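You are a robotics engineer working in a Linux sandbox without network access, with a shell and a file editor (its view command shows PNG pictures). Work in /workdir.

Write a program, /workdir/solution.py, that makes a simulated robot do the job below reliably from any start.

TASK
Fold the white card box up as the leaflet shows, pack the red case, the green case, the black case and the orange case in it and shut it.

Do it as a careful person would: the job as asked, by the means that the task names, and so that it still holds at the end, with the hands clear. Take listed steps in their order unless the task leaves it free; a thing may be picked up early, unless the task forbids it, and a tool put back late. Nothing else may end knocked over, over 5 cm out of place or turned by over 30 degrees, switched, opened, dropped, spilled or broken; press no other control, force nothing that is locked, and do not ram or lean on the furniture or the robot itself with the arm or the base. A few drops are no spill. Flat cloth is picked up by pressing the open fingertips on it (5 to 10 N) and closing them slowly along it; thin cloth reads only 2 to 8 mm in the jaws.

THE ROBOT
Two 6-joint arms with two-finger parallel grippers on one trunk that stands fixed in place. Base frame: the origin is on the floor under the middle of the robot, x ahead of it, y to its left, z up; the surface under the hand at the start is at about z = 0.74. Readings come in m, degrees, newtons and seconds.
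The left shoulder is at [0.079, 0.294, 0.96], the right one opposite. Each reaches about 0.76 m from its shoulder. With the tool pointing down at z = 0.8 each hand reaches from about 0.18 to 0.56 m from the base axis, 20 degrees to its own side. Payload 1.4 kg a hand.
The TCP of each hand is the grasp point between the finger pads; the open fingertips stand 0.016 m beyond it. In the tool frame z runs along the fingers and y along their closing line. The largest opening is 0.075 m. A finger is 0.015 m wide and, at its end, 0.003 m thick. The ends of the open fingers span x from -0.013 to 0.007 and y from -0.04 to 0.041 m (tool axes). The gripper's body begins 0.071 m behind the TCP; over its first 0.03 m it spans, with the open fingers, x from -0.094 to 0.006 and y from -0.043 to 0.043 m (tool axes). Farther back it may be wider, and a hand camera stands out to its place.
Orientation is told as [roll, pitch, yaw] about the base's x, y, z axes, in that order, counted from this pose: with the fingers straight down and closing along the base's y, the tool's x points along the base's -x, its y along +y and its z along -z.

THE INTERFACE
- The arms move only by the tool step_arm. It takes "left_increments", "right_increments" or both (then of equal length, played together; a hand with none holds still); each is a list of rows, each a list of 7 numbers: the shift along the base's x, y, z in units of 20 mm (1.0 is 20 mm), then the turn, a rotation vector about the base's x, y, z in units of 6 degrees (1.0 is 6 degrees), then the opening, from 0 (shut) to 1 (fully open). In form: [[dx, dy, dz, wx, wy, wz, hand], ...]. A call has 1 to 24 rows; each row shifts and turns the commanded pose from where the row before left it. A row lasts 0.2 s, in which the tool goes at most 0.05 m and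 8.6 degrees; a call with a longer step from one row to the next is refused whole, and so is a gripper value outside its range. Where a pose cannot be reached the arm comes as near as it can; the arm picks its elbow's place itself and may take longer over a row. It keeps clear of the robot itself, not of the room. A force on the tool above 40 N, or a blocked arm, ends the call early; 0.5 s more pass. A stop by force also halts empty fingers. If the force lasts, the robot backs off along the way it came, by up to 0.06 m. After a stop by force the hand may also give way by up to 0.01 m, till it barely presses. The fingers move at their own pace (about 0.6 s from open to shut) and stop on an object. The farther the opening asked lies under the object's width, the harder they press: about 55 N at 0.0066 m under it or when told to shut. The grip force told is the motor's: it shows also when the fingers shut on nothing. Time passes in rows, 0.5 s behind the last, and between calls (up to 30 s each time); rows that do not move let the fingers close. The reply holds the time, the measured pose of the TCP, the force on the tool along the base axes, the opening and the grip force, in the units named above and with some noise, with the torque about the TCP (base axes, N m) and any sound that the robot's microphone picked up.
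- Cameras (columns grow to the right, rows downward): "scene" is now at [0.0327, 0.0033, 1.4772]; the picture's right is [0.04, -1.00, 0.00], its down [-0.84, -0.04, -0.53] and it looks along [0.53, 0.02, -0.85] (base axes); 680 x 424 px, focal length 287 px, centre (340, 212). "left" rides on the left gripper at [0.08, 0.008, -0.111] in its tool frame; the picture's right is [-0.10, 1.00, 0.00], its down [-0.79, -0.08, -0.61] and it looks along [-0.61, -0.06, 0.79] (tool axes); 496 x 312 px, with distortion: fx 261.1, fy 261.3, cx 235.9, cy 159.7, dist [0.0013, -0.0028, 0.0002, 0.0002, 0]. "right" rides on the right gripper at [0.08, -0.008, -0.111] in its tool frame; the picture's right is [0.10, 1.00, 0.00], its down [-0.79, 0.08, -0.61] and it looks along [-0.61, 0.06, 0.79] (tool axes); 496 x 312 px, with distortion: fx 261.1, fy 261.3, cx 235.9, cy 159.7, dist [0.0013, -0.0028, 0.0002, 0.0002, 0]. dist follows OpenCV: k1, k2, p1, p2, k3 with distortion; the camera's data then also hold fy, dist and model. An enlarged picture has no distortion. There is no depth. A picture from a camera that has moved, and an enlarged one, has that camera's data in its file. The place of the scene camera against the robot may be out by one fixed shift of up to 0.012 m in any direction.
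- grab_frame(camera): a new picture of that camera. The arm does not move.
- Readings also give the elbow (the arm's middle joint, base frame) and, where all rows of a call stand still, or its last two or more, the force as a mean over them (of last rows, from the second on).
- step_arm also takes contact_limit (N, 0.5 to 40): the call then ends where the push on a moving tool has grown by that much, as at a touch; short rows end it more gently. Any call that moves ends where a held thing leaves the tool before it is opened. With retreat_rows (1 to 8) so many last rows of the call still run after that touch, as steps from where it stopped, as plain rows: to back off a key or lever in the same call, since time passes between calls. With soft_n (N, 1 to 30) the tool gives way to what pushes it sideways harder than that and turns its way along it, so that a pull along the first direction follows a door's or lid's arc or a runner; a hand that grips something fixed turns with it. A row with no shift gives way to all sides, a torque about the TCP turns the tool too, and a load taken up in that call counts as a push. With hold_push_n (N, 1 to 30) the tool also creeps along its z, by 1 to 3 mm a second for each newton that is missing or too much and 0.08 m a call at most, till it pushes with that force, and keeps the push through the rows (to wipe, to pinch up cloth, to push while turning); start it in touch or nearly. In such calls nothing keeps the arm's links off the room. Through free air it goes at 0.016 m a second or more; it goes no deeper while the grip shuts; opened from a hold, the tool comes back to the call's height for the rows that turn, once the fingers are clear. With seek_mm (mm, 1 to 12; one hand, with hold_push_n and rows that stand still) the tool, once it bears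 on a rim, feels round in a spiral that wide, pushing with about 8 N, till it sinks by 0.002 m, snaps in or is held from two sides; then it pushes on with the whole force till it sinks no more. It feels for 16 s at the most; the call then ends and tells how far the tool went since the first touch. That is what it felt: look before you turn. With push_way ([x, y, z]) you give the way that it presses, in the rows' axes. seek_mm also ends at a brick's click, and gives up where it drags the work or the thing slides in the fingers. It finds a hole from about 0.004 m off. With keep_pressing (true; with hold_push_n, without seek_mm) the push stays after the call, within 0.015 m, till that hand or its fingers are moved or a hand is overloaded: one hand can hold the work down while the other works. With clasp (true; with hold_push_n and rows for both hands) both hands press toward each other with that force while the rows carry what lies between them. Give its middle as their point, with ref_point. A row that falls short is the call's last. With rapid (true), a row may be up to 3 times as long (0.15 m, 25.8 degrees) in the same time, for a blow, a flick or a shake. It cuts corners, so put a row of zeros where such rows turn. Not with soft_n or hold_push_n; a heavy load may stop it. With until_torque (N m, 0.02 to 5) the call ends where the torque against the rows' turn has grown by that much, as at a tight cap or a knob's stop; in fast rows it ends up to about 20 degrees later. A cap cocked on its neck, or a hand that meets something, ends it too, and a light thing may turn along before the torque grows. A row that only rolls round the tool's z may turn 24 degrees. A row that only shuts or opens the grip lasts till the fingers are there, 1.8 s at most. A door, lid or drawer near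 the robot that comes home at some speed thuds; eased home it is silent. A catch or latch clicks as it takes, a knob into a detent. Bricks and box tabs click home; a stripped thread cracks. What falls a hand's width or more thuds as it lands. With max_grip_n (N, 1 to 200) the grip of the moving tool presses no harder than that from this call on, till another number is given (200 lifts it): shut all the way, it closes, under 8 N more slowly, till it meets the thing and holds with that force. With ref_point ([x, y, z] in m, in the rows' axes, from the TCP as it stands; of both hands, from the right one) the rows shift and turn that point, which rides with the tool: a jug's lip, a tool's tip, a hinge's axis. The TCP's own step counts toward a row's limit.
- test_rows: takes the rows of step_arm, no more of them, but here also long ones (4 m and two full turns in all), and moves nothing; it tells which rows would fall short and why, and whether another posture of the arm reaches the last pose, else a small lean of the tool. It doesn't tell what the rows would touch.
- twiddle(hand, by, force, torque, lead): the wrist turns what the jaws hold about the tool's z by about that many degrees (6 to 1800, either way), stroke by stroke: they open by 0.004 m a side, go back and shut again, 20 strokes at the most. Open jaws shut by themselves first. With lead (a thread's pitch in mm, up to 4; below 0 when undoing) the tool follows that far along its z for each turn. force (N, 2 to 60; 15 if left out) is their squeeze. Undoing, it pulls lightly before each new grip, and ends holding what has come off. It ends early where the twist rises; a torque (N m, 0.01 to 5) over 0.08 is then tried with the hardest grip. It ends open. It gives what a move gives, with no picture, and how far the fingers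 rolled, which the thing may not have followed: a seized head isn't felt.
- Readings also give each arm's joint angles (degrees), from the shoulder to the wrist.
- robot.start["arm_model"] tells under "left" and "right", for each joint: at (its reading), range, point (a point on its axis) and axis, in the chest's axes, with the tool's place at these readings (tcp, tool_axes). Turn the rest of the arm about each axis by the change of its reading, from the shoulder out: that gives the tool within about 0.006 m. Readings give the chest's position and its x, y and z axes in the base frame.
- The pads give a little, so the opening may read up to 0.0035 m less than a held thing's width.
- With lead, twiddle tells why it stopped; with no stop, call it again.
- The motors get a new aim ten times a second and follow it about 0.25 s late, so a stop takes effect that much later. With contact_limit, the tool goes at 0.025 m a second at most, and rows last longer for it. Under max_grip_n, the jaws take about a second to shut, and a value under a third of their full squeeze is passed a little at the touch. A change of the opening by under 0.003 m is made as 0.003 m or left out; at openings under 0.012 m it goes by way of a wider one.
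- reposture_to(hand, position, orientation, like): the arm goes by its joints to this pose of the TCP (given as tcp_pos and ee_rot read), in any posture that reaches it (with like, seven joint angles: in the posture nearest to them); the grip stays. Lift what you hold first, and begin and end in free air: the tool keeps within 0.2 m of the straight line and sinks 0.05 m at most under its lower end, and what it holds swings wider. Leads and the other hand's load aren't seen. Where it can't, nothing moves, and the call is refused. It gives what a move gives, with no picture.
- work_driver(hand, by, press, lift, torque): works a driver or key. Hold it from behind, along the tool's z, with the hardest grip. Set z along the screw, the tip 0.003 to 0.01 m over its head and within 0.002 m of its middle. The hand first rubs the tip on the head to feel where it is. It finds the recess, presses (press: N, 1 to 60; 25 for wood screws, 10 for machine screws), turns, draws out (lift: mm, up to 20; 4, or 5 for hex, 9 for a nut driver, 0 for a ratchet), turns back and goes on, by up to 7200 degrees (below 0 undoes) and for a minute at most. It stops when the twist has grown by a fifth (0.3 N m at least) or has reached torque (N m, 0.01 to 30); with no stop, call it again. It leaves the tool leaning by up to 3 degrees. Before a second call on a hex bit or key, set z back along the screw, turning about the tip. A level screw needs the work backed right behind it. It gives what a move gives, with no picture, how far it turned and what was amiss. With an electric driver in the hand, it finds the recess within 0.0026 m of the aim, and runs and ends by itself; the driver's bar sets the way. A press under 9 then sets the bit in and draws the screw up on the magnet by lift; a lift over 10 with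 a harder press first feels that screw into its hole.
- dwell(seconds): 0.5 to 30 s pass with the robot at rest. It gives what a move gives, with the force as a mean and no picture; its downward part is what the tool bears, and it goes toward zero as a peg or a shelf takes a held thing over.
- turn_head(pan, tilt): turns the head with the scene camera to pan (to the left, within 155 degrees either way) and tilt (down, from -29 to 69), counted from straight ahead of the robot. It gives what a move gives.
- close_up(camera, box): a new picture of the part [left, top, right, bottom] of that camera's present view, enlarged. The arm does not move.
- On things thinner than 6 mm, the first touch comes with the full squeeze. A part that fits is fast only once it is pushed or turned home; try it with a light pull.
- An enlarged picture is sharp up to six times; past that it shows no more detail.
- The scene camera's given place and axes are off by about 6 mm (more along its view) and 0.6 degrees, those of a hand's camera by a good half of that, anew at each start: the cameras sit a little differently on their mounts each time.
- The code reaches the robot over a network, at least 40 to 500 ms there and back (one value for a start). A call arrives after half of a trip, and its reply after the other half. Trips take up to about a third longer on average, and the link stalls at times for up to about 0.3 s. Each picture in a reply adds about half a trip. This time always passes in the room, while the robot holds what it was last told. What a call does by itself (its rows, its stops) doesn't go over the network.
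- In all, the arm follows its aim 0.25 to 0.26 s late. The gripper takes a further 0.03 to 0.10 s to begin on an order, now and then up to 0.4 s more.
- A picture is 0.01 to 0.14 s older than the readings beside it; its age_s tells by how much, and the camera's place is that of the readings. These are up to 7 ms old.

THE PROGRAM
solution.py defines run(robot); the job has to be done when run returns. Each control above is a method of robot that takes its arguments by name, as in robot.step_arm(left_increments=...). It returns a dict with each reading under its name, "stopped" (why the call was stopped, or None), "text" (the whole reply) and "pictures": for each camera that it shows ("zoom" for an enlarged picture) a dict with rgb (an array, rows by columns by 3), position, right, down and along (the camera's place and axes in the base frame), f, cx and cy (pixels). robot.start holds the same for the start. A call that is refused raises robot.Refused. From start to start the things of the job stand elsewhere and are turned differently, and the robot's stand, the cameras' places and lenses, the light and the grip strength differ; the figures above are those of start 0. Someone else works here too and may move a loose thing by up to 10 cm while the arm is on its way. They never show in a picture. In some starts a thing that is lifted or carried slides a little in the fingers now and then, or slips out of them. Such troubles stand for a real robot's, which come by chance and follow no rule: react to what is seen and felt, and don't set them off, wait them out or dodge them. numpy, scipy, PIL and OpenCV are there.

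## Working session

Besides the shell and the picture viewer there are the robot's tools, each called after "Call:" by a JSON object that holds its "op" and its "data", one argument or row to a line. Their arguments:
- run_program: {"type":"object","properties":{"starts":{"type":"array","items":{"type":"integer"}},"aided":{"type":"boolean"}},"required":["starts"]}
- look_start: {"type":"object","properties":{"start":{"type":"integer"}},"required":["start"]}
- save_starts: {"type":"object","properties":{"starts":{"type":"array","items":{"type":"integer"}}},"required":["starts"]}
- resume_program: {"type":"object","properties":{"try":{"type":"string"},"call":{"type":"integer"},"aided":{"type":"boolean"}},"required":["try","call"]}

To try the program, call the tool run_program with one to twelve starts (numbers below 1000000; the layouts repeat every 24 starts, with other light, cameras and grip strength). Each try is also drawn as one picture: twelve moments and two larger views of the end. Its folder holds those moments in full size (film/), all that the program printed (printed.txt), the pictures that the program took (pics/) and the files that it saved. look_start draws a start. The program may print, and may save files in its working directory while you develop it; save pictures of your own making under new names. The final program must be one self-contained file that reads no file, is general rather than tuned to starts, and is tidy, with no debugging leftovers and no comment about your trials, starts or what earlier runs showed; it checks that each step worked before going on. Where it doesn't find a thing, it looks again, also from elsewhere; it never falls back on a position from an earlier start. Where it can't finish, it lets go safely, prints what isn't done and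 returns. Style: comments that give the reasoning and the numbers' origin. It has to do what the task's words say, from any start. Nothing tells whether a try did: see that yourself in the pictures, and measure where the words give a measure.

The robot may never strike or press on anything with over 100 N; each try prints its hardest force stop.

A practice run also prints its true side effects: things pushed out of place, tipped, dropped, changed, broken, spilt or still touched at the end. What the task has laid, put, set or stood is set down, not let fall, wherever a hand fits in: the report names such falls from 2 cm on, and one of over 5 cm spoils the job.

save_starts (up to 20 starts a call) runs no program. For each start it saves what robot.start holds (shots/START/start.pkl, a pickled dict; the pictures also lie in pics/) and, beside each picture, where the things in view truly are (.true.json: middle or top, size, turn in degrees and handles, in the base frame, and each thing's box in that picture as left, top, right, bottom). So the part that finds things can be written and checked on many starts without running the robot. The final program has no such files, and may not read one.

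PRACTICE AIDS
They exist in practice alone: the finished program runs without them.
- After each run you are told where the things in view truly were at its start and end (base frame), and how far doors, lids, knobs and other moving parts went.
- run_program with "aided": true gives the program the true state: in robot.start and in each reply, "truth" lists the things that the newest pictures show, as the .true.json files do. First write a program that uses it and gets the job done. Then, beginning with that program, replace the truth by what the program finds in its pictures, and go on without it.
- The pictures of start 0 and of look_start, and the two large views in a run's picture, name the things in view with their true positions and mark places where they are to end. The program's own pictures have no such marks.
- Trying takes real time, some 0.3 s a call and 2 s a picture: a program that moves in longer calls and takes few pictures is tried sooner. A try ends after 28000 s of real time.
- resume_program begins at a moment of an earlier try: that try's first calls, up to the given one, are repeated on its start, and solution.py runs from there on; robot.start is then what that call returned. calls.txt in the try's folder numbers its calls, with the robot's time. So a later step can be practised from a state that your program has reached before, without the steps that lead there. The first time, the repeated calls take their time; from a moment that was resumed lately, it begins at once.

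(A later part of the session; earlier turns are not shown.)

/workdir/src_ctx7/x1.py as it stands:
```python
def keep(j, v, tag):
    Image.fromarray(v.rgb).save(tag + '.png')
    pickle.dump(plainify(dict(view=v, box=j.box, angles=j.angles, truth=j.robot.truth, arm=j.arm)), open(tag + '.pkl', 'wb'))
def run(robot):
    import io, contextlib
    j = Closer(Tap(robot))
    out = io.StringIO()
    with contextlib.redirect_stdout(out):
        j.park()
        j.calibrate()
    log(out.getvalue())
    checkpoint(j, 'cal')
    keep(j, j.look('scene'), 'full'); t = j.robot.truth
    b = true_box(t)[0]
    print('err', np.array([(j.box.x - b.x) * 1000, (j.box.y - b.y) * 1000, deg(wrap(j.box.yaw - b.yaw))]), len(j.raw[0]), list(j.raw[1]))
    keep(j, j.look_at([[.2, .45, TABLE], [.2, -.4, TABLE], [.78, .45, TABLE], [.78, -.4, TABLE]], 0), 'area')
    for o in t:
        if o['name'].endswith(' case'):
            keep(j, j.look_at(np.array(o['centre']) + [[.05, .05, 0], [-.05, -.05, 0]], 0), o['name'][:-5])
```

```bash
cd /workdir && cat src/g_plan.py src/n_job.py
```

```text
# ---------------------------------------------------------------- keeping clear

PARK = {h: Way((0.27, 0.40 * SIDE[h], 0.93), DOWN) for h in HANDS}   # out of the head camera's way
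NOTHING = np.zeros((0, 3))
# Balls along the upper arm, forearm and wrist: shares of the six joints' points, then the radius.
LINK_BALLS = np.array([[0, .4, .6, 0, 0, 0, .04], [0, 0, 1, 0, 0, 0, .05], [0, 0, .8, .2, 0, 0, .04],
                       [0, 0, .6, .4, 0, 0, .04], [0, 0, .4, .6, 0, 0, .045], [0, 0, .2, .8, 0, 0, .055],
                       [0, 0, 0, 1, 0, 0, .055], [0, 0, 0, .5, .5, 0, .055], [0, 0, 0, 0, 1, 0, .055]])
# One hand's tool and its key waypoints, the other hand's hold, and the flight that takes both there.
Plan = namedtuple("Plan", "tool work hold paths")


def other(hand):
    return HANDS[hand == "left"]


def apart(a, b):
    """The least distance between two sets of balls."""
    return (np.linalg.norm(a[0][:, :, None] - b[0][:, None], axis=3) - a[1][:, None] - b[1]).min()


def finger_room(way, points):
    """About how far the nearest of these points is from the hand, by the gripper's given sizes."""
    if len(points) == 0:
        return 1.0
    x, y, z = ((points - way.p) @ way.R).T
    y, back = abs(y) - way.gap / 2, -z
    thickness = np.interp(back, [0, 0.028, 0.08], [0.002, 0.007, 0.025])
    finger = np.max([z, x - 0.007, (-0.005 - back - x) * 0.7, -0.09 - x, y - thickness, -y], axis=0)
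    body = np.max([0.085 - back, x - 0.01, -0.096 - x, y - 0.04], axis=0)
    camera = np.linalg.norm(np.c_[x - 0.08, y + way.gap / 2, z + 0.127], axis=1) - 0.026
    return min(finger.min(), body.min(), camera.min())


def tool_at(point, R, gap=0.0, finger=0, push=(0, 0, 0)):
    """The waypoint that puts the lowest corner of a fingertip (0: of both, shut) at a point."""
    corner = np.array([-0.006 * np.clip(R[2, 0] / 0.1, -1, 1), finger * gap / 2, 0])
    return Way(point - R @ corner, R, gap, push)


def best_of(options):
    """The rest of the option whose first entry, a score, is highest and above zero."""
    score, *choice = max(options, key=lambda option: option[0], default=(0,))
    if score <= 0:
        raise Trouble("there is no room for the hands")
    return choice


class Hands(Eyes):
    """Moves from place to place, and the hold on the box."""

    def __init__(self, robot):
        super().__init__(robot)
        self.box, self.angles, self.cases, self.around = None, dict.fromkeys(PANELS, 0.0), {}, None
        self.wary = 0.0     # margin added for a place that the box has yet to be brought to

    def balls(self, hand, *ways):
        """Centres and radii of balls round the arm at these waypoints, the fingers' ends left out.

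        There are two sets of centres: the true pose, and the command, which lies beyond it under
        a push. The robot's own check for self-contact goes by the command.
        """
        arm, true, told, radii = self.arm[hand], [], [], []
        for way in ways:
            g = way.gap * 500
            on_tool = np.array([(-45, 0, -112, 50), (-45, 0, -150, 38), (80, 0, -127, 24), (35, 0, -125, 14)] + [
                ball for s in (1, -1) for ball in
                [(-10, s * (g + 3), -25, 16), (-22, s * (g + 8), -55, 28), (-40, s * (g + 8), -95, 32)]]) / 1000
            q = arm.joints(way.p, way.R)
            for found, angles, shift in ((true, q + arm.offset, arm.shift), (told, q + bending(hand, q, way.push), 0)):
                joints, _, p, R = chain(hand, angles)
                found.append(np.vstack([p + on_tool[:, :3] @ R.T, LINK_BALLS[:, :6] @ joints]) + shift)
            radii.append(np.r_[on_tool[:, 3], LINK_BALLS[:, 6]])
        return np.array([np.vstack(true), np.vstack(told)]), np.concatenate(radii)

    def room(self, hand, ways, points=NOTHING):
        """The least margin (m) to joint limits, the robot's plate, the table, the wall and these points."""
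        least = min(self.arm[hand].spare(w.p, w.R) - 2 for w in ways) * 0.002
        for way in ways:
            if least < self.wary:
                break
            centres, radii = self.balls(hand, way)
            plate = np.hypot(np.maximum(centres[..., 0] - 0.155, 0), np.maximum(centres[..., 2] - 0.895, 0)) - radii
            table = (centres[0, :, 2] - radii)[:4] - TABLE - 0.025
            wall = 0.52 - centres[0, :, 1] - radii
            least = min(least, plate.min(), table.min(), wall.min(), finger_room(way, points) + self.wary)
        return least - self.wary

    def obstacles(self, leave=(), changes={}):
        """Points on what stands up of the box, and on the other things near it."""
        near = self.around.points[np.linalg.norm(self.around.points - self.box.origin, axis=1) < 0.42]
        return np.vstack([self.box(standing_edges({**self.angles, **changes}, leave)), near])

    def swing(self, hand, a, b):
        """Waypoints from a to b with the joints turning evenly."""
        arm = self.arm[hand]
        qa, qb = arm.joints(a.p, a.R), arm.joints(b.p, b.R)
        if qa is None or qb is None:
            return [b]
        count = int(deg(abs(qb - qa).max()) / 4) + 1
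        ways = []
        for t in np.arange(1, count + 1) / count:
            p, R = arm.true(qa + t * (qb - qa))
            p[2] = max(p[2], a.p[2] + t * (b.p[2] - a.p[2]))
            ways.append(self.drawn_in(hand, Way(p, R, a.gap + t * (b.gap - a.gap))))
        return ways

    def drawn_in(self, hand, way):
        """The waypoint, brought nearer to the shoulder if the arm is too short for it."""
        inward = unit([0.06 - way.p[0], 0.3 * SIDE[hand] - way.p[1], 0])
        ways = (way.moved(k * 0.005 * inward) for k in range(24))
        return next((w for w in ways if self.arm[hand].spare(w.p, w.R) > 1), way)

    def raised(self, hand, way):
        """The same pose, above the box and the other things."""
        height = TABLE + max(0.085, standing_edges(self.angles)[:, 2].max(initial=0) + 0.035)
        return self.drawn_in(hand, way.moved(0, 0, max(height - way.p[2], 0)))

    def routes(self, hand, start, end):
        """Ways up, across and down: direct, drawn aside, and by the parking place."""
        first, last = self.raised(hand, start), self.raised(hand, end)
        aside = [self.raised(hand, w.moved(0, 0.06 * SIDE[hand], 0)) for w in (first, last)]
        for stops in ([], aside, [PARK[hand].after(end)]):
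            if all(self.arm[hand].spare(w.p, w.R) > 0 for w in stops):
                across = [w for a, b in zip([first] + stops, stops + [last]) for w in self.swing(hand, a, b)]
                yield [first] + across + [end.moved(0, 0, 0)]

    def flights(self, ends):
        """Paths that take one hand or both to their waypoints, together or in turn: the roomiest first."""
        options = {h: self.routes(h, self.arm[h].goal, ends[h]) if h in ends else [[self.arm[h].goal]] for h in HANDS}
        options = [[(route, [self.balls(h, w) for w in route], min([self.room(h, [w]) for w in route[1:-2:2]] + [0.0]))
                    for route in routes if all(self.arm[h].joints(w.p, w.R) is not None for w in route)]
                   for h, routes in options.items()]
        found = []
        for (left, left_balls, left_room), (right, right_balls, right_room) in product(*options):
            n, m = len(left), len(right)
            orders = [(np.linspace(0, n - 1, max(n, m)).round(), np.linspace(0, m - 1, max(n, m)).round()),
                      (np.arange(n + m - 1), np.arange(n + m - 1) - n + 1), (np.arange(n + m - 1) - m + 1, np.arange(n + m - 1))]
            for i, k in orders[:3 if len(ends) == 2 else 1]:
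                i, k = np.clip(i, 0, n - 1).astype(int), np.clip(k, 0, m - 1).astype(int)
                gaps = [apart(left_balls[a], right_balls[b]) for a, b in zip(i[::2], k[::2])]
                tight = np.sum(np.maximum(0.05 - np.array(gaps), 0) ** 2)
                paths = {"left": [left[a] for a in i], "right": [right[b] for b in k]}
                found.append((10 * tight - left_room - right_room + 2e-4 * len(i), {h: paths[h] for h in ends}))
        return [paths for _, paths in sorted(found, key=lambda option: option[0])]

    def allowed(self, paths, then):
        """Ask the robot whether it would pass through these poses, each hand a little nearer to the other."""
        rows = {}
        try:
            for h, path in paths.items():
                count = min(len(path), 24 - len(then.get(h, [])))
                ways = [path[i] for i in np.linspace(0, len(path) - 1, count).round().astype(int)] + then.get(h, [])
                rows[h + "_increments"] = self.arm[h].trial_rows(ways, [0, -(0.003 + self.wary) * SIDE[h] * bool(then), 0])
            text = self.robot.test_rows(**rows)["text"]
        except (self.robot.Refused, Trouble) as refusal:
            text = f"fall short: {refusal}"
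        if "fall short" in text: log('      ', text[:200].replace('\n', ' '))  #dev
        return "fall short" not in text

    def flight(self, ends, then={}, tries=8):
        """The first of the flights that the robot allows, along with the work that is to follow; or None."""
        return next((paths for paths in self.flights(ends)[:tries] if self.allowed(paths, then)), None)

    def fly(self, ends):
        paths = self.flight(ends)
        if paths is None:
            raise Trouble("there is no free way for the arms")
        self.travel(paths)

    def reach(self, hand, options):
        """Fly to the start of the best waypoints among these options (score, waypoints) that the robot allows."""
        for score, ways in sorted(options, key=lambda option: -option[0])[:8]:
            paths = self.flight({hand: ways[0]}, {hand: ways}, 3) if score > 0 else None
            if paths:
                self.travel(paths)
                return ways
        raise Trouble(f"there is no room for the {hand} hand")

    def park(self, hands=HANDS):
        ends = {h: PARK[h].after(self.arm[h].goal) for h in hands if np.linalg.norm(self.arm[h].goal.p - PARK[h].p) > 0.02}
        if ends:
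            self.fly(ends)

    def holds(self, hand, spots, force):
        """Poses for pressing on one of these spots of the card, each with its margin and a cost."""
        points = self.obstacles()
        for (rank, spot), yaw, roll, pitch in product(enumerate(spots), range(-120, 121, 30), (-35, -20, 0, 20, 35), (-25, -12, 0, 15)):
            way = tool_at(self.box(*spot, CARD), from_angles(roll, pitch, yaw), push=(0, 0, -force))
            yield min(self.room(hand, [way], points), self.on_table(way.p)), 2e-5 * np.hypot(roll, pitch) + 0.001 * rank, way

    def on_table(self, point):
        return point[0] - self.around.front - 0.012 - self.wary

    def team_up(self, tools, holds):
        """Join the best tools (score, tool, work) of each hand with the other hand's holds that keep clear of the work."""
        options = []
        for hand in HANDS:
            best = sorted((option for option in tools if option[0] > 0 and option[1].hand == hand), key=lambda option: -option[0])[:2]
            usable = [(margin, cost, way, self.balls(other(hand), way)) for margin, cost, way in holds(other(hand)) if margin > 0] if best else []
            for score, tool, work in best:
                busy, pairs = self.balls(hand, *work), []
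                for margin, cost, way, there in usable:
                    gap = apart(there, busy) - self.wary
                    if gap > 0:
                        pairs.append((score + min(margin, gap, 0.015) + 0.05 * min(gap, 0.05) - cost, tool, work, way))
                options += sorted(pairs, key=lambda option: -option[0])[:3]
        return self.confirm(options)

    def confirm(self, options):
        """The best of the options (score, tool, work, hold) that the robot itself would go through."""
        for score, tool, work, hold in sorted(options, key=lambda option: -option[0])[:8]:
            ends = {tool.hand: work[0].moved(0, 0, 0.01), other(tool.hand): hold.moved(0, 0, 0.012)}
            paths = self.flight(ends, {tool.hand: work, other(tool.hand): [hold] * len(work)}, 2)
            if paths:
                log('  plan', round(score, 4), tool.hand, {k: v for k, v in vars(tool).items() if k in ('flip', 'lean', 'pitch')})  #dev
                return Plan(tool, work, hold, paths)
        raise Trouble("there is no room for the hands")

    def check_box(self):
        """Has the box stayed where it was seen? If not, the table shows inside its outline."""
        view = self.look_at(self.box(extent(self.angles)))
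        showing = Sight(view).misfit(self.box, self.angles)[0]
        log('  check', round(showing, 2))  #dev
        if showing > 1.5:
            raise Moved("the box has been moved")

    def take_hold(self, plan):
        """Both hands to the work; one then presses the box on the table with its shut fingers."""
        hand = other(plan.tool.hand)
        self.travel(plan.paths)
        self.settle([hand])
        self.check_box()
        self.move({hand: [plan.hold.moved(0, 0, 0), plan.hold]}, step=0.005)

    def let_go(self, hand):
        self.move({hand: [Way(), self.arm[hand].goal.moved(0, 0, 0.01)]})


# ---------------------------------------------------------------- the job

# The leaflet's steps, each with the angle at which its panel must rest before the next one works.
FOLDS = {"left side": 62, "right side": 62, "left front ear": 72, "right front ear": 72, "left back ear": 85, "right back ear": 85,
         "wall top": 25, "front wall": 80, "right wing": 87, "left wing": 87, "flap": 33}
WALL = ("front wall", "wall top", "inner wall")
# Yaw, pitch, roll and height of the left hand for views of the blank: every wrist joint gets turned.
LOOKS = [(-30, -10, 0, .10), (0, -5, 22, .12), (20, -22, -10, .11), (-45, -25, -15, .13),
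         (-85, -10, 0, .11), (-70, -5, 25, .13), (-40, 12, 0, .12)]


class Job(Carrier):
    """Look, do the first step that is still undone, and look again."""

    def __init__(self, robot):
        super().__init__(robot)
        self.tries = Counter()
        self.loose = set()      # panels that have been worked on and may stand at any angle
        self.last = None        # the step whose outcome has yet to be seen

    def views(self):
        """The head's view of the table; then, while something is missing, the hands' views from above it."""
        yield self.overview
        yield self.look("scene")
        for hand in HANDS:
            self.fly({hand: Way((0.33, 0.2 * SIDE[hand], 0.95), from_angles(0, 10, 0), GAP)})
            view = self.look(hand)
            self.park()
            yield view

    def look_at_blank(self, hand):
        """Views of the flat blank from several poses of a hand, and of its fingertips."""
        s, middle, shots, tips = SIDE[hand], self.box(0.03, 0, 0), [], []
        for yaw, pitch, roll, height in LOOKS:
            R = from_angles(s * roll, pitch, s * yaw)
            sight = R @ self.mount[hand][1] @ unit([0, -0.2, 1])
            way = Way(middle + sight * (height + 0.12) / sight[2] - R @ self.mount[hand][0], R, GAP)
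            shifts = [k * 0.02 * unit([*direction, 0]) for k in range(7) for direction in ((0.06, 0.3 * s) - way.p[:2], (1, 0))]
            way = next((w for w in map(way.moved, shifts) if self.room(hand, [w], self.obstacles()) > 0.012), None)
            paths = way and self.flight({hand: way}, tries=2)
            if paths:
                self.travel(paths)
                view = fit_camera(self.look(hand), self.box)
                if view:
                    shots.append((hand, self.arm[hand].q, view))
                    found = self.see_fingertips(hand, view, self.box) if len(tips) < 3 else None
                    tips += [] if found is None else [found]
        self.park()
        return shots, tips

    def calibrate(self):
        """The blank's known outline serves as a target for all three cameras, and so for both arms."""
        self.park()
        self.robot.turn_head(pan=0, tilt=60)
        for _ in range(3):
            self.look("scene")
            self.see_box()
            self.around = Surroundings(self.overview, self.box, self.angles, [])
            outline = self.box(extent(self.angles))
            scene = self.look_at(outline, 10)
            (left, left_tips), (right, right_tips) = map(self.look_at_blank, HANDS)
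            before, after = fit_camera(scene, self.box), fit_camera(self.look_at(outline, 10), self.box)
            if before and after and abs(after.pixel(outline) - before.pixel(outline)).max() < 2 and min(len(left), len(right)) >= 3:
                self.box = self.solve_calibration(left + right, {"left": left_tips, "right": right_tips}, scene, before, self.box)
                return
        raise Trouble("the hands get no steady view of the blank")

    def guesses(self):
        """The angles as they were, and what the last step may have made of them."""
        changes = []
        if self.last in ("wall top", "front wall"):
            changes = [dict(zip(WALL, a)) for a in ((6, 0, 0), (25, 10, 3), (45, 5, 0), (25, 40, 13), (40, 55, 25), (54, 75, 45), (75, 70, 25))]
            changes = [{**change, **dict.fromkeys(SIDES, min(self.angles[name] for name in SIDES).clip(0, 76))} for change in changes] + [LOCKED]
        elif self.last == "lid":
            changes = [{"back wall": wall, "lid": lid, "flap": 85 if wall + lid > 150 else min(self.angles["flap"], 60)}
                       for wall, lid in ((0, 0), (25, 0), (46, 0), (46, 30), (50, 45), (70, 55), (85, 70), (88, 82), (88, 93))]
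        elif self.last in PANELS:
            changes = [{self.last: angle} for angle in range(0, 111, 12)]
        return [self.angles] + [{**self.angles, **change} for change in changes]

    def see_box(self):
        guesses, box, views = self.guesses(), self.box, self.views()
        for attempt in range(5):
            if box is not None:
                sight = Sight(self.look_at(box(np.vstack([extent(guess) for guess in guesses])), 12))
                box, angles = sight.fit(box, guesses, sorted(self.loose))
                showing, beyond = sight.misfit(box, angles)
                keep(self, sight.view, box, angles, showing, beyond)  #dev
                if showing < 1.0 and beyond < 4 and sight.view.inside(sight.view.pixel(box(extent(angles))), 0).all():
                    self.box, self.angles, self.last = box, angles, None
                    return
            view = next(views, None)
            if view is None:
                break
            box = search_box(view, self.angles if box is None else angles)
        raise Trouble("the box is not to be seen")

    def see_case(self, name):
        known = self.cases.pop(name, None)
        for view in self.views():
            for guess in search_case(view, name):
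                on_card = distances(guess.origin, self.box(footprint(self.angles)))[0] < 0.02 and abs(self.box.local(guess.origin)[1]) < 0.08
                guess = Frame(guess.x, guess.y, 0, CARD * on_card)
                same = known and np.linalg.norm(guess.origin - known.origin) < 0.005
                seen = known if same else fit_case(self.look_at(guess(2 * CASE_CORNERS)), name, guess)
                if seen:
                    self.cases[name] = seen
                    return
        raise Trouble(f"the {name} case is not to be seen")

    def survey(self):
        self.park()
        self.look("scene")
        before = self.box
        self.see_box()
        if self.angles["front wall"] > FOLDS["front wall"]:
            self.angles.update(LOCKED)
            self.loose -= LOCKED.keys()
        for name in SHARES:
            if self.tries["lid"] == 0:
                self.see_case(name)
            else:
                # Under the lid the cases can't be seen; they have gone along with the box.
                self.cases[name] = Frame(*self.box(before.local(self.cases[name].origin))[:2], self.cases[name].yaw + self.box.yaw - before.yaw, CARD)
        self.around = Surroundings(self.overview, self.box, self.angles, self.cases.values())

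    def undone(self):
        """The steps that are left, in order. After two tries a panel may rest 8 degrees short."""
        if self.angles["back wall"] + self.angles["lid"] >= 175:
            return []
        folds = [name for name, angle in FOLDS.items() if self.angles[name] < angle - 8 * (self.tries[name] >= 2 and name not in WALL)]
        return folds * (self.tries["lid"] == 0) + [name for name in SHARES if not self.packed(name)] + ["lid"]

    def methods(self, step):
        """How a step is planned, and how it is done."""
        if step == "wall top":
            return lambda _: self.plan_fold("front wall"), self.kink
        if step == "front wall":
            return self.plan_roll, self.roll
        if step == "lid":
            return self.plan_lid, self.close_lid
        return (self.plan_ear, self.fold_ear) if "ear" in step else (self.plan_fold, self.fold)

    def stations(self):
        """Where the box is best worked on: lengthwise for sides and ears, then crosswise with its lid to the left."""
        lengthwise = Frame(0.41, 0, 0) if abs(self.box.yaw) < np.pi / 2 else Frame(0.43, 0, np.pi)
        return lengthwise, Frame(np.clip(self.around.front + 0.15, 0.36, 0.42), 0.02, np.pi / 2)

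    def places(self, step):
        """Places for the box, the best first. Its present one wins if it is nearly as good."""
        lengthwise, crosswise = self.stations()
        if step in ("wall top", "front wall", "lid"):
            best = crosswise
        elif self.tries["wall top"] == 0 and max(self.angles[name] for name in SIDES) > 55:
            best = lengthwise
        else:
            best = self.box
        grid = [Frame(f.x + dx, f.y + dy, f.yaw + rad(spin)) for f in (lengthwise, crosswise)
                for dx, dy, spin in product(np.arange(-0.06, 0.13, 0.02), np.arange(-0.09, 0.1, 0.03), (0, 12, -12, 25, -25))]
        places = [(best.distance(place), place) for place in grid if place.distance(self.box) > 0.015]
        for _, place in sorted(places + [(best.distance(self.box) - 0.035, self.box)], key=lambda option: option[0]):
            if place is self.box or self.clearance(place) > 0.02:
                yield place

    def plan_step(self, step):
        """The step, its plan, and how to bring the box to the place for it (None if it is there)."""
        here = self.box
        steps = [name for name in self.undone() if name in SIDES] if step in SIDES else [step]
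        for place in list(self.places(step))[:200]:
            for step in steps:
                self.box, self.wary = place, 0.003 * (place is not here)
                try:
                    plan = self.methods(step)[0](step)
                    self.box, self.wary = here, 0.0
                    return step, plan, None if place is here else self.plan_carry(place)
                except Trouble:
                    continue
                finally:
                    self.box, self.wary = here, 0.0
        raise Trouble(f"there is no place where the hands get at the {step}")

    def advance(self, step):
        """One action toward a step: clear a case away, slide the box, or do the step itself."""
        if step in SHARES:
            self.tries[step] += 1
            return self.pack(step)
        if step == "lid" and self.angles["back wall"] + self.angles["lid"] > 158:
            self.tries[step] += 1
            self.last = step
            return self.press_lid()
        step, plan, carry = self.plan_step(step)
        low = [w.p + s * w.R[:, 1] * w.gap / 2 for w in plan.work for s in (-1, 0, 1)]
        low = np.array([p for p in low if p[2] < TABLE + 0.022]).reshape(-1, 3)
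        swept = np.vstack([place(footprint(self.angles)) for place in (carry[2] if carry else [self.box])])
        for name, case in self.cases.items():
            in_the_way = distances(case.origin, low)[0] < 0.048 or distances(case.origin, swept)[0] < (0.04 if carry else 0.018)
            if in_the_way and not (self.packed(name) and self.angles["front wall"] == 90):
                later = np.vstack([place(footprint({}) * 1.2) for place in self.stations()[bool(self.tries["wall top"]):]])
                return self.set_aside(name, np.vstack([low, swept]), later)
        if carry:
            log('  carry', carry[0], carry[2][-1], len(carry[2]))  #dev
            return self.carry(*carry)
        self.tries[step] += 1
        self.last = step
        self.loose |= set(WALL if step in WALL else ("back wall", "lid") if step == "lid" else [step])
        self.methods(step)[1](plan)

    def recover(self):
        """Stop pushing, set down what is held, open the fingers a little and draw back."""
        for hand, arm in self.arm.items():
            if arm.goal.p[2] < TABLE + 0.15:
                holding = bool(arm.goal.gap == 0 and arm.gap > 0.025)
                here = Way(*arm.pose(), arm.goal.gap)
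                opened = Way(gap=min(max(arm.gap + 0.014 * (arm.gap > 0.001), arm.goal.gap), GAP))
                moves = [(here, {})] + [(Way([*here.p[:2], TABLE + 0.008]), {"contact_limit": 6})] * holding + [(opened, {"rest": 2})]
                for way, options in moves + [(None, {})]:
                    try:
                        self.move({hand: way or arm.goal.moved(-0.02 * arm.goal.R[:, 2] + [0, 0, 0.01])}, step=0.006, **options)
                    except Trouble:
                        continue

    def work(self):
        """Gives the steps that are left undone."""
        self.calibrate()
        troubles = 0
        for _ in range(90):
            try:
                self.survey()
                steps = self.undone()
                report(self, steps)  #dev
                if not steps or self.tries[steps[0]] >= 6:
                    return
                self.advance(steps[0])
            except Trouble as trouble:
                print("Trying again:", trouble)
                troubles += 1
                if troubles > 15:
                    raise
                self.recover()


def run(robot):
    job = Job(robot)
    try:
        job.work()
    except Trouble as trouble:
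        print("Giving up:", trouble)
    print("Not done:", ", ".join(job.undone())) if job.undone() else print("The box is folded, packed and shut.")
```

```bash
cd /workdir && cat src/i_ears.py src/l_lid.py src/m_carry.py src/z_dev.py src/x1.py src/x2.py
```

```text
# ---------------------------------------------------------------- the ears

class Gate:
    """The two fingers astride a side wall: the inner one sweeps the ear in, the outer one backs the wall."""

    # mm beyond the ear's crease and inward from the wall, opening, outward lean, push along and across
    SWEEP = [(40, -26, 20, 17, 0, 0), (40, 0, 20, 17, 0, 0.8), (33, 18, 24, 17, -0.6, 0.7), (20, 27, 55, 10, -1.2, 0),
             (2, 27, 60, 4, -1.4, -0.5), (-11, 26, 60, 3, -1.4, -0.6), (-12, 25, 28, 3, -1.4, 0), (-28, 25, 28, 3, -2.3, 0)]
    PINCH = [(-28, 1.5, 0, 3, -1, 0)]
    BACK = [(-28, 25, 28, 3, 0, 0), (-12, 25, 28, 3, 0, 0), (-4, 28, 55, 3, 0, 0), (12, 28, 55, 3, 0, 0)]

    def __init__(self, name, hand, flip, pitch):
        self.name, self.hand, self.flip, self.pitch = name, hand, flip, pitch
        self.end, self.side = np.sign(PANELS[name][1][:2])

    def axes(self, beyond):
        """The tool's axes, and how far the finger's leading edge stands before its middle at the ear's top."""
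        pitch = self.pitch * np.interp(beyond, [15, 40], [1, 0.4 if self.pitch > 15 else 1])
        R = rot_y(rad(self.end * pitch)) @ from_angles(0, 0, 90 - 90 * self.flip)
        rim = np.array([[6, 0, 0], [6, 0, -17], [-6, 0, 0], [-23, 0, -17]]) @ R.T
        return R, (-self.end * rim[:, 0]).max()

    def ways(self, box, table):
        """Waypoints by the inner finger's leading edge, its tip 22 mm above the table."""
        out = []
        for beyond, inward, gap, lean, along, across in table:
            R, lead = self.axes(beyond)
            R = rot_x(rad(-self.side * lean)) @ R
            point = np.array([self.end * (58.5 + beyond + lead), self.side * (86.5 - inward), 22])
            middle = (point + gap / 2 * self.side * R[:, 1] * np.sign(R[1, 1])) / 1000
            out.append(Way(box(middle), box.R @ R, gap / 1000, box.R @ [self.end * along, -self.side * across, 0]))
        return out


class Ears(Folder):
    """An ear is pinched flat against its side wall, and springs back to a right angle."""

    def plan_ear(self, name):
        points, tools = self.obstacles(family(PANELS[name][0])), []
        away = -np.sign(PANELS[name][1][1])
        for hand, flip, pitch in product(HANDS, (1, -1), (-20, -10, 0, 10, 20, 30)):
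            gate = Gate(name, hand, flip, pitch)
            # An ear that is half folded already is met on its way.
            work = gate.ways(self.box, Gate.SWEEP[3 if self.angles[name] > 62 else 0:])
            margin = min(self.room(hand, work[:-3] + work[-1:], points), 0.006)
            tools.append((0.02 + margin - 5e-4 * gate.axes(0)[1] - 5e-5 * abs(pitch) if margin > 0 else 0, gate, work))
        return self.team_up(tools, lambda hand: self.holds(hand, [(0, 0.04 * away), (0, 0.02 * away)], 16))

    def fold_ear(self, plan):
        gate, hand = plan.tool, plan.tool.hand
        self.take_hold(plan)
        self.move({hand: [plan.work[0].moved(0, 0, 0)] + plan.work[1:]}, step=0.006)
        self.peek(gate.name)  #dev
        self.move({hand: gate.ways(self.box, Gate.PINCH)}, step=0.003, rest=2, max_grip_n=15)
        self.peek(gate.name)  #dev
        self.move({hand: gate.ways(self.box, Gate.BACK)}, step=0.004)
        self.let_go(other(hand))


# ---------------------------------------------------------------- the lid

LID, HEIGHT = 0.112, 0.0445     # the lid's length, and the height of its crease on the upright back wall


class Hinge(Crease):
    """The back wall and the lid as one chain, pushed by the fingers from behind."""

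    TILT, REACH = 32, 0.06

    def __init__(self, box, hand, flip, lean):
        super().__init__(box, "back wall", hand, flip, lean)

    def at(self, r, z, push=(0, 0), gap=0.0):
        return super().at(r, z, push, self.TILT, gap)

    def on_flap(self, angle, flap, gap=0.0, lift=0.0, off=0.0):
        """The fingers astride the flap, 18 mm deep less off, with the back wall raised by angle.

        The push is square to the lid: the back wall's crease then has the longer lever and
        yields, while the lid's own only flexes by some 9 degrees.
        """
        slopes = rad(np.cumsum([angle, min(angle, 9) * (lift > 0), flap]))
        r, z = np.array([np.cos(slopes), np.sin(slopes)]) @ [0.043, LID, 0.017 + off]
        way = Crease.at(self, r, z + CARD / 2, lift * np.array([-np.sin(slopes[1]), np.cos(slopes[1])]), 90 - deg(slopes[2]), 0.0)
        way.p, way.gap = self.site(r, self.along, z + CARD / 2), gap
        return way

    def on_lid(self, slope, gap=0.0):
        """The leading fingertip on the lid, slope degrees open; the other one trails by gap."""
        c, s = np.cos(rad(slope)), np.sin(rad(slope))
        r, z = -self.REACH * c + CARD / 2 * s, HEIGHT + self.REACH * s + CARD / 2 * c
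        push = (-np.interp(slope, [24, 45, 90], [0.9, 1.4, 3.1]), -3 * min(2 * c, 1))
        return self.at(r + gap * np.cos(rad(self.TILT)), z - gap * np.sin(rad(self.TILT)), push, gap)

    def astride(self, slope, push=(0, 0)):
        """One fingertip on the lid and one behind the back wall."""
        gap = 0.066
        z = HEIGHT + CARD / 2 + (gap * np.cos(rad(self.TILT)) - CARD / 2) * np.tan(rad(slope))
        return self.at(CARD / 2, z - gap * np.sin(rad(self.TILT)), np.add(push, (0, -3)), gap)


class Tuck(Crease):
    """The shut fingers on the flap's outer face, from the front."""

    def __init__(self, box, hand, flip, lean, rest):
        super().__init__(box, "front wall", hand, flip, lean)
        self.rest = rest

    def on_flap(self, slope, bend, off=0.0):
        """With the lid slope degrees open and the flap bent by bend; off is a distance from its face."""
        lever, c, s = 0.024, np.cos(rad(bend - slope)), np.sin(rad(bend - slope))
        r = LID * np.cos(rad(slope)) + lever * c + (CARD / 2 + off) * s - 0.123
        z = HEIGHT + LID * np.sin(rad(slope)) - lever * s + (CARD / 2 + off) * c
        force = 0.17 / lever * self.strain(bend)
        return self.at(r, z, (-force * s, -force * c), 35, 0.0)


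class Closer(Roller):
    """One hand brings the lid over from behind; the other holds the box, then tucks the flap in."""

    def paddles(self, hand):
        """Holds with the end of the shut fingers' sloping edge on the top of the front wall."""
        for v, yaw, pitch, roll in product((-0.05, -0.025, 0, 0.025, 0.05), range(150, 211, 15), (28, 36), (-15, 0, 15)):
            R = self.box.R @ from_angles(roll, pitch, yaw)
            way = Way(self.box(-0.051, v, 0.046) - R @ [-0.006, 0, 0], R, 0.0, self.box.R @ [3.5, 0, -24])
            yield min(self.room(hand, [way]) - 0.002, self.on_table(way.p)), 1e-4 * (abs(roll) + 0.3 * abs(yaw - 180)) + 0.2 * abs(v), way

    def tucks(self, hand):
        options = []
        for flip, lean in product((1, -1), (0, 12, -12)):
            tuck = Tuck(self.box, hand, flip, lean, self.angles["flap"])
            margin = min(self.room(hand, [tuck.on_flap(24, tuck.rest), tuck.on_flap(17, 100)]), 0.015)
            options.append((margin * (1 - abs(lean) / 60), tuck))
        return options

    def plan_lid(self, name):
        flap, tools = self.angles["flap"], []
        points = self.obstacles(PANELS.keys() - {"floor"})
        for hand, flip, lean in product(HANDS, (1, -1), (0, 12, -12)):
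            hinge = Hinge(self.box, hand, flip, lean)
            work = [hinge.at(0.16, 0.05), hinge.on_lid(90), hinge.on_lid(40)]
            if self.angles["back wall"] < 18:
                work = [hinge.on_flap(0, flap, 0.024, 0, 0.03), hinge.on_flap(0, flap), hinge.on_flap(55, flap, 0, 1.3)] + work
            margin = min(self.room(hand, work + [hinge.astride(24, (-7, 0)), hinge.astride(0, (0, -6))], points), 0.015)
            if margin > 0 and max(score for score, _ in self.tucks(other(hand))) > 0:
                tools.append((margin * (1 - abs(lean) / 60), hinge, work))
        return self.team_up(tools, self.paddles)

    def close_lid(self, plan):
        hinge, back, front = plan.tool, plan.tool.hand, other(plan.tool.hand)
        self.take_hold(plan)
        if self.angles["back wall"] < 18:
            self.lift_lid(hinge)
        self.move({back: [hinge.at(0.16, 0.05), hinge.at(0.12, 0.05, (-1, 0)), hinge.at(0.09, 0.055, (-1.8, 0)), hinge.at(0.062, 0.058, (-2.2, 0)),
                          hinge.at(0.045, 0.08, (-2.2, 0)), hinge.at(0.02, 0.098, (-2.2, 0))]}, step=0.008)
        self.trace(hinge); self.peek('back wall')  #dev
        self.move({back: [hinge.on_lid(s) for s in (90, 75, 60, 50, 40)] + [hinge.on_lid(40, GAP)]}, step=0.006)
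        self.trace(hinge); self.peek('back wall')  #dev
        self.let_go(front)
        self.move({front: self.arm[front].goal.moved(self.box.R @ [-0.06, 0, 0.02])})
        self.move({back: [hinge.on_lid(24, GAP), hinge.astride(24, (-1, 0))]}, step=0.005)
        self.trace(hinge); self.peek('back wall')  #dev
        self.angles.update({"back wall": 90, "lid": 66})
        self.tuck_in(hinge, *best_of(self.tucks(front)))
        self.let_go(back)

    def lift_lid(self, hinge):
        """Lift the lid by its flap, so that it stays high enough for the fingers to get under it."""
        hand, flap = hinge.hand, self.angles["flap"]
        self.move({hand: [hinge.on_flap(0, flap, 0.024, 0, 0.03), hinge.on_flap(0, flap, 0.024)]}, step=0.008)
        self.move({hand: Way(gap=0.0)}, rest=4, max_grip_n=15)
        self.trace(hinge); self.peek('back wall')  #dev
        if self.arm[hand].gap < 0.001:
            raise Trouble("the fingers missed the flap")
        self.move({hand: [hinge.on_flap(a, flap, 0, 1.3 * min(a / 12, 1)) for a in (4, 9, 16, 24, 34, 44, 55)]}, step=0.008, spin=3.0)
        self.trace(hinge); self.peek('back wall')  #dev
        self.move({hand: [hinge.on_flap(44, flap, 0, 0.8), hinge.on_flap(27, flap), hinge.on_flap(27, flap, 0.03)]}, step=0.008, spin=3.0, rest=1)
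        self.move({hand: [hinge.on_flap(27, flap, 0.03, 0, 0.03), hinge.at(0.19, 0.11), hinge.at(0.16, 0.05)]})

    def tuck_in(self, hinge, tuck):
        """Bend the flap past square, so that its edge clears the front wall, and press the lid down."""
        back, front = hinge.hand, tuck.hand
        outward, stiffen, bend = hinge.site.R[:, 0], [0.0], 101

        def backing(way, slope=24):
            """The hand behind the box answers the push on the flap, and keeps its place."""
            stiffen[0] -= 0.7 * SOFTEST * self.arm[back].miss() @ outward
            return {back: hinge.astride(slope, (stiffen[0] - max(way.push @ outward, 1), 0))}

        self.fly({front: tuck.on_flap(24, tuck.rest, 0.015)})
        self.crease = tuck  #dev
        self.follow(front, dense([tuck.on_flap(24, a) for a in np.linspace(tuck.rest, bend, 8)], 0.003), backing=backing)
        self.trace(hinge); self.peek('back wall')  #dev
        low = tuck.on_flap(17, bend)
        low.push = self.arm[front].goal.push + [0, 0, -1]
        behind = backing(low, 14)
        behind[back].push += [0, 0, -2]
        self.move({front: low, **behind}, step=0.003)
        self.trace(tuck); self.trace(hinge); self.peek('back wall')  #dev
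        self.move({front: Way(), back: hinge.astride(11, (-1, -2))}, step=0.003)
        self.move({front: low.moved([0, 0, 0.015] - 0.03 * outward)})
        self.trace(hinge); self.peek('back wall')  #dev
        self.move({back: hinge.astride(0, (-1, -5))}, step=0.003)
        self.trace(hinge); self.peek('back wall')  #dev

    def press_lid(self):
        """Press a lid home that stands only a little open."""
        options = [(margin - cost + 0.002, h, way) for h in HANDS for margin, cost, way in self.holds(h, [(-0.02, 0)], 10)]
        hand, way = best_of([(min(score, 0.01) - 0.01 * abs(way.R[2, :2]).sum(), h, way) for score, h, way in options])
        self.fly({hand: way.moved(0, 0, 0.09)})
        self.check_box()
        self.move({hand: Way(way.p + [0, 0, HEIGHT - CARD / 2], push=way.push)}, step=0.004, rest=1)
        self.let_go(hand)


# ---------------------------------------------------------------- moving the box and the cases

# Places for the cases in the box frame: clear of the flap, which comes down behind the front wall.
SLOTS = list(product((0.025, -0.018), (0.03, -0.03)))
CASE_RIM = np.insert(rim_points(CASE_CORNERS[[0, 2, 6, 4], :2], 0.006, 0.004, 0)[0], 2, CASE_HEIGHT, axis=1)


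def riding(frame, grip, lift=0.0, gap=None):
    """The waypoint of a grip that is given in a frame."""
    return Way(frame(grip.p) + [0, 0, lift], frame.R @ grip.R, grip.gap if gap is None else gap, grip.push)


def footprint(angles):
    """Points on the edges of the box's panels and within them, in the box frame."""
    return np.vstack([folded(name, np.vstack([points, (points + points.mean(0)) / 2]), angles) for name, points in EDGES.items()])


def distances(places, points):
    """How far each place is from the nearest of the points, seen from above."""
    return KDTree(points[:, :2]).query(np.atleast_2d(places)[:, :2])[0] if len(points) else np.ones(len(np.atleast_2d(places)))


class Carrier(Closer):
    """Slides the box to where the hands can work on it, and carries the cases."""

    def clearance(self, place):
        """How far the box would be from other things and from the robot's plate, and its floor from tipping off the table."""
        points = place(extent(self.angles))
        return min(self.around.clearance(points).min(), points[:, 0].min() - 0.15, place.x - self.around.front - 0.03)

    def box_grips(self):
        """Grips (cost, wall, waypoint in the box frame): 22 mm deep on a standing side, or else
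        with the open fingertips pressed on the floor, where they hold better than the table does."""
        standing = [name for name in SIDES if self.angles[name] > 55]
        for name, upright, yaw, pitch in product(standing, (False, True), (0, 180), (0, 15, -15, -30)):
            s, lean = np.sign(PANELS[name][1][1]), 0 if upright else 90 - self.angles[name]
            point = (0, s * (0.0865 + 0.02 * np.sin(rad(lean))), 0.021)
            yield 1e-4 * abs(pitch) + 0.002 * upright, name, Way(point, rot_x(rad(-s * lean)) @ from_angles(0, pitch, yaw), 0.035)
        for yaw, pitch in product(range(0, 360, 45), (0, -20)) if not standing else ():
            yield 1e-4 * abs(pitch), "floor", tool_at(np.array([0, 0, CARD]), from_angles(0, pitch, yaw), 0.07, push=(0, 0, -12))

    def plan_carry(self, target):
        """Hand, grip and places on the way to target; only a part of the way, if no grip lasts for all of it."""
        least, options = min(0.01, self.clearance(self.box) - 0.003), []
        grips = [(min(self.room(h, [riding(self.box, grip, lift) for lift in (0, 0.03)], self.obstacles([wall])), 0.012), cost, h, grip)
                 for cost, wall, grip in self.box_grips() for h in HANDS]
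        for lead in (1, 2, 0.5):
            path = [self.box.toward(target, t ** (1 / lead), t ** lead) for t in np.linspace(0, 1, 13)]
            if min(map(self.clearance, path)) > least:
                for margin, cost, hand, grip in grips:
                    count = 0
                    while count < len(path) and (left := min(margin, self.room(hand, [riding(path[count], grip)], self.around.points))) > 0:
                        margin, count = left, count + 1
                    options.append((count - 5.5 + margin - cost - 0.001 * (lead != 1), hand, grip, path[:count]))
        return best_of(options)

    def carry(self, hand, grip, path):
        self.fly({hand: riding(self.box, grip, 0.03)})
        self.check_box()
        self.move({hand: riding(self.box, grip).moved(0, 0, 0)}, step=0.008)
        if grip.push.any():
            self.move({hand: [riding(place, grip) for place in path]}, step=0.006, spin=2.0)
            self.let_go(hand)
        else:
            self.move({hand: Way(gap=0.0)}, rest=4, max_grip_n=20)
            if self.arm[hand].gap < 0.001:
                raise Trouble("the fingers missed the side wall")
            ways = [riding(place, grip, 0.004, 0.0) for place in path] + [riding(path[-1], grip, 0, 0.0)]
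            self.move({hand: ways}, step=0.01, spin=3.0, carrying=True)
            self.move({hand: Way(gap=grip.gap)}, rest=2)
        self.box = path[-1]

    def packed(self, name):
        if name not in self.cases:
            return False
        u, v, _ = self.box.local(self.cases[name](CASE_CORNERS)).T
        return u.min() > -0.047 and u.max() < 0.057 and abs(v).max() < 0.076

    def case_points(self, leave):
        return np.vstack([NOTHING] + [case(CASE_RIM) for name, case in self.cases.items() if name != leave])

    def plan_case(self, name, places, yaws):
        """Hand, grip and last waypoint that bring a case to one of the places (cost, point), turned to one of the yaws."""
        points, grips, options = np.vstack([self.obstacles(), self.case_points(name)]), [], []
        # The fingers turn a case square to themselves, so they may stand askew by 20 degrees.
        for hand, quarter, skew, pitch in product(HANDS, range(0, 360, 90), (0, 20, -20), (0, -15, -30, -42, 15)):
            grip = Way((0, 0, 0.007), from_angles(0, pitch, quarter + skew), 0.07 if skew else 0.06)
            margin = min(self.room(hand, [riding(self.cases[name], grip, lift) for lift in (0, 0.02)], points), 0.01)
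            if margin > 0:
                grips.append((margin - 1e-4 * abs(pitch) - 2e-4 * abs(skew), hand, pitch, grip))
        for hand, pitch in {grip[1:3] for grip in grips}:
            score, _, _, grip = max((g for g in grips if g[1:3] == (hand, pitch)), key=lambda g: g[0])
            for (cost, point), yaw in product(places, yaws):
                end = Way(point + grip.p, from_angles(0, pitch, yaw), 0.05)
                margin = min(self.room(hand, [end, end.moved(0, 0, 0.04)], points), 0.008)
                if margin > 0:
                    spin = np.linalg.norm(turn_vector(end.R @ riding(self.cases[name], grip).R.T))
                    options.append((1 + score + margin - cost - 0.001 * spin, hand, grip, end))
        return best_of(options)

    def move_case(self, name, hand, grip, end):
        """Carry a case no higher than it takes to clear what lies on the way."""
        arm, case = self.arm[hand], self.cases.pop(name)
        self.fly({hand: self.drawn_in(hand, riding(case, grip, 0.06))})
        seen = fit_case(self.look(hand), name, case) or fit_case(self.look_at(case(2 * CASE_CORNERS)), name, case)
        log('   seen', name, case, seen)  #dev
        if seen is None or abs(wrap(seen.yaw - case.yaw, np.pi / 2)) > 0.2 or np.linalg.norm(seen.origin - case.origin) > 0.015:
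            raise Moved(f"the {name} case has been moved")
        start = riding(Frame(seen.x, seen.y, case.yaw + wrap(seen.yaw - case.yaw, np.pi / 2), case.base), grip)
        self.move({hand: start.moved(0, 0, 0.02)})
        self.settle([hand])
        self.move({hand: start}, step=0.008)
        self.move({hand: Way(gap=0.0)}, rest=4, max_grip_n=15)
        if abs(arm.gap - CASE) > 0.006:
            self.move({hand: start}, rest=2)
            raise Trouble(f"the fingers missed the {name} case")
        points = np.vstack([self.obstacles(), self.case_points(name)])
        ways = dense([Way(w.p, w.R, 0.0) for w in [start] + self.swing(hand, start, end)], 0.015)
        for way in ways:
            near = points[np.linalg.norm(points[:, :2] - way.p[:2], axis=1) < 0.055]
            way.p[2] = near[:, 2].max(initial=TABLE + 0.005) + 0.018
        self.move({hand: [self.drawn_in(hand, way) for way in ways]}, step=0.018, carrying=True)
        self.settle([hand])
        self.move({hand: [Way(end.p), Way(push=(0, 0, -2))]}, step=0.006, carrying=True)
        self.move({hand: end}, rest=2)
        self.move({hand: end.moved(0, 0, 0.03)})

    def pack(self, name):
        others = np.array([case.origin for other_name, case in self.cases.items() if other_name != name]).reshape(-1, 3)
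        points = [self.box(u, v, CARD) for u, v in SLOTS]
        free = [(0.01 * np.linalg.norm(p - self.cases[name].origin), p) for p in points if distances(p, others)[0] > 0.036]
        try:
            plan = self.plan_case(name, free, deg(self.box.yaw) + np.array([0, 180]))
        except Trouble:
            self.set_aside(name, NOTHING, NOTHING)
        else:
            self.move_case(name, *plan)

    def set_aside(self, name, busy, later):
        """Put a case down within easy reach, clear of the busy points and if possible of those needed later."""
        grid = np.array(list(product(np.arange(self.around.front + 0.04, 0.66, 0.015), np.arange(-0.45, 0.45, 0.015), [TABLE])))
        busy = np.vstack([busy, self.box(footprint(self.angles))])
        clear = np.min([self.around.clearance(grid), distances(grid, busy) - 0.015, distances(grid, self.case_points(name))], axis=0)
        reach = np.hypot(grid[:, 0] - 0.06, abs(grid[:, 1]) - 0.3)
        cost = (0.05 * np.linalg.norm(grid - self.cases[name].origin, axis=1) + 0.4 * np.maximum(abs(reach - 0.36) - 0.1, 0)
                - 0.6 * np.minimum(clear, 0.06) - 0.5 * np.minimum(distances(grid, later), 0.065))
        order = [i for i in np.argsort(cost) if clear[i] > 0.04]
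        for first in range(0, min(len(order), 240), 24):
            try:
                plan = self.plan_case(name, [(cost[i], grid[i]) for i in order[first:first + 24:3]], range(0, 360, 45))
            except Trouble:
                continue
            log('  aside', name, plan[0], plan[2].p)  #dev
            return self.move_case(name, *plan)
        raise Trouble(f"the {name} case can't be moved")

import pickle, glob, sys, time
from PIL import Image
np.set_printoptions(precision=2, suppress=True, linewidth=200)
PEEK = ()
class Tap:
    def __init__(s, robot, n=0):
        s._r = robot; s.n = n; s.start = robot.start; s.Refused = robot.Refused; s.truth = robot.start.get('truth'); s.t = 0
    def __getattr__(s, name):
        f = getattr(s._r, name)
        def g(**k):
            s.n += 1
            r = f(**k)
            if r.get('pictures'): s.truth = r.get('truth')
            s.t = r.get('time', s.t)
            return r
        return g
def checkpoint(j, name):
    d = {k: v for k, v in j.__dict__.items() if k not in ('robot', 'crease', 'reply')}
    pickle.dump((j.robot.n, plainify(d)), open(f'ck_{name}.pkl', 'wb'))
def plainify(o):
    if type(o).__name__ in ('Arm', 'Way', 'Frame', 'View', 'Surroundings'): return {'__c': type(o).__name__, 'd': plainify({k: v for k, v in o.__dict__.items() if k != 'smooth'})}
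    if type(o) is dict: return {k: plainify(v) for k, v in o.items()}
    if isinstance(o, (list, tuple)): return type(o)(plainify(v) for v in o)
    return o
def revive(o):
    if type(o) is dict and '__c' in o:
        c = globals()[o['__c']]; x = c.__new__(c); x.__dict__.update(revive(o['d']))
        if o['__c'] == 'View': x.smooth = cv2.GaussianBlur(x.rgb.astype(np.float32), (0, 0), 0.7)
        if o['__c'] == 'Frame': x.__dict__.setdefault('base', 0.)
        return x
    if type(o) is dict: return {k: revive(v) for k, v in o.items()}
    if isinstance(o, (list, tuple)): return type(o)(revive(v) for v in o)
    return o
def restore(robot, run, name):
    n, d = pickle.load(open(glob.glob(f'/workdir/runs/{run}*/ck_{name}.pkl')[0], 'rb'))
    j = Job(Tap(robot, n)); j.__dict__.update(revive(d)); return j
TRUE = {n: 'white card box ' + n.replace('wing', 'lid wing').replace('flap', 'lid flap') for n in PANELS}
def true_box(t):
    b = [o for o in t if o['name'] == 'white card box'][0]
    yaw = rad(b['yaw'] + 90); P = []; Q = []
    for n in ('left side', 'right side', 'front wall', 'back wall'):
        for o in t:
            if o['name'] == TRUE[n]: P.append(PANELS[n][1][:2]); Q.append(o['pivot'][:2])
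    P = np.array(P + [[0, 0]]); Q = np.array(Q + [b['centre'][:2]])
    f = least_squares(lambda x: np.r_[(P @ rot_z(x[2])[:2, :2].T + x[:2] - Q).ravel(), (x[2] - yaw) * .06], [*b['centre'][:2], yaw]).x
    return Frame(*f), b['tilt']
def short(n): return ''.join(w[0] for w in n.split()) if ' ' in n else n
def true_angles(j): return {n: o['now'] for n in PANELS for o in j.robot.truth or [] if o['name'] == TRUE[n] and 'now' in o}
def log(*a):
    with open('log.txt', 'a') as f: print(*a, file=f)
def trace(j, c, level=1):
    if level == 2: c = j.crease
    a = j.arm[c.hand]
    log('    ' * level, short(c.name), c.hand[0], (np.array(c.finger(a)) * 1000).round(), 'miss', (a.miss() @ c.site.R * 1000).round(), 'sh', round(c.shift * 1000, 1), round(c.table * 1000, 1), 'push', (a.goal.push @ c.site.R)[::2].round(1), 'gap', round(a.gap * 1000, 1))
def peek(j, name):
    if PEEK is not True and not any(p in name for p in PEEK): return
    j.k = getattr(j, 'k', 0) + 1
    v = j.look_at(j.box(PANELS[name][1] + np.array([[.07, .07, 0], [-.07, -.07, .05]])), 0); Image.fromarray(v.rgb).save(f'p{j.k:02d}.png')
    log('        peek', j.k, ' '.join(f"{short(n)}={a:.0f}" for n, a in true_angles(j).items() if abs(a) > .5))
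Body.peek = peek; Body.trace = trace
def keep(j, v, box, angles, *misfit):
    j.s = getattr(j, 's', 0) + 1
    Image.fromarray(v.rgb).save(f's{j.s:02d}.png')
    pickle.dump(plainify(dict(view=v, box=box, angles=angles, truth=j.robot.truth, prior=(j.box, j.guesses(), sorted(j.loose)))), open(f's{j.s:02d}.pkl', 'wb'))
    t = true_angles(j); e = ''
    if any(o['name'] == 'white card box' for o in j.robot.truth or []):
        b = true_box(j.robot.truth)[0]; e = np.array([(box.x - b.x) * 1000, (box.y - b.y) * 1000, deg(wrap(box.yaw - b.yaw))]).round(1)
    log(f' s{j.s}', box, e, np.round(misfit, 2), ' '.join(f"{short(n)}={angles[n]:.0f}" + (f"/{t[n]:.0f}" if n in t and abs(t[n] - angles[n]) > 2.5 else '') for n in PANELS if angles[n] and n in j.loose or abs(t.get(n, 0) - angles[n]) > 4))
class Stop(Exception): pass
STOP = None
def report(j, steps):
    j.p = getattr(j, 'p', 0) + 1
    checkpoint(j, j.p)
    log(f'P{j.p} call {j.robot.n} t {j.robot.t:.0f} cpu {time.process_time():.0f}:', steps[:1], j.tries[steps[0]] if steps else '')
    if STOP and STOP(j, steps): raise Stop()
_print = print
def print(*a, **k):
    _print(*a, **k)
    if 'file' not in k: log('!!', *a)
_run = run
def run(robot):
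    global STOP, PEEK
    try: _run(Tap(robot))
    except Stop: pass
def run(robot):
    j = restore(Closer, robot, 67, 'down'); j.k = 0; j.only = ('back wall', 'lid', 'flap', 'left wing', 'right wing', 'left back ear', 'right back ear')
    c = Hinge(j.box, 'left', 1, 12, 0)
    j.move({'left': c.on_lid(0, 28)}, step=.004); j.trace('left'); j.peek('back wall')
    j.move({'left': c.on_lid(0, 6)}, step=.004)
    for i in range(3): r = j.robot.dwell(seconds=30)
    print(r['text'][-300:])
    for s in (2, 5, 9):
        j.move({'left': c.on_lid(s, 0)}, step=.002, rest=3); j.trace('left'); j.peek('back wall')
    j.move({'left': [c.on_lid(25, -1), c.on_lid(45, -1.5), c.on_lid(70, -.8), c.at(.06, .12)]}, step=.005); j.peek('back wall')
    j.park(); j.peek('back wall'); j.robot.dwell(seconds=30); j.peek('back wall')
    print([o for o in j.robot.truth if o['name'].endswith(('lid', 'box'))])
```

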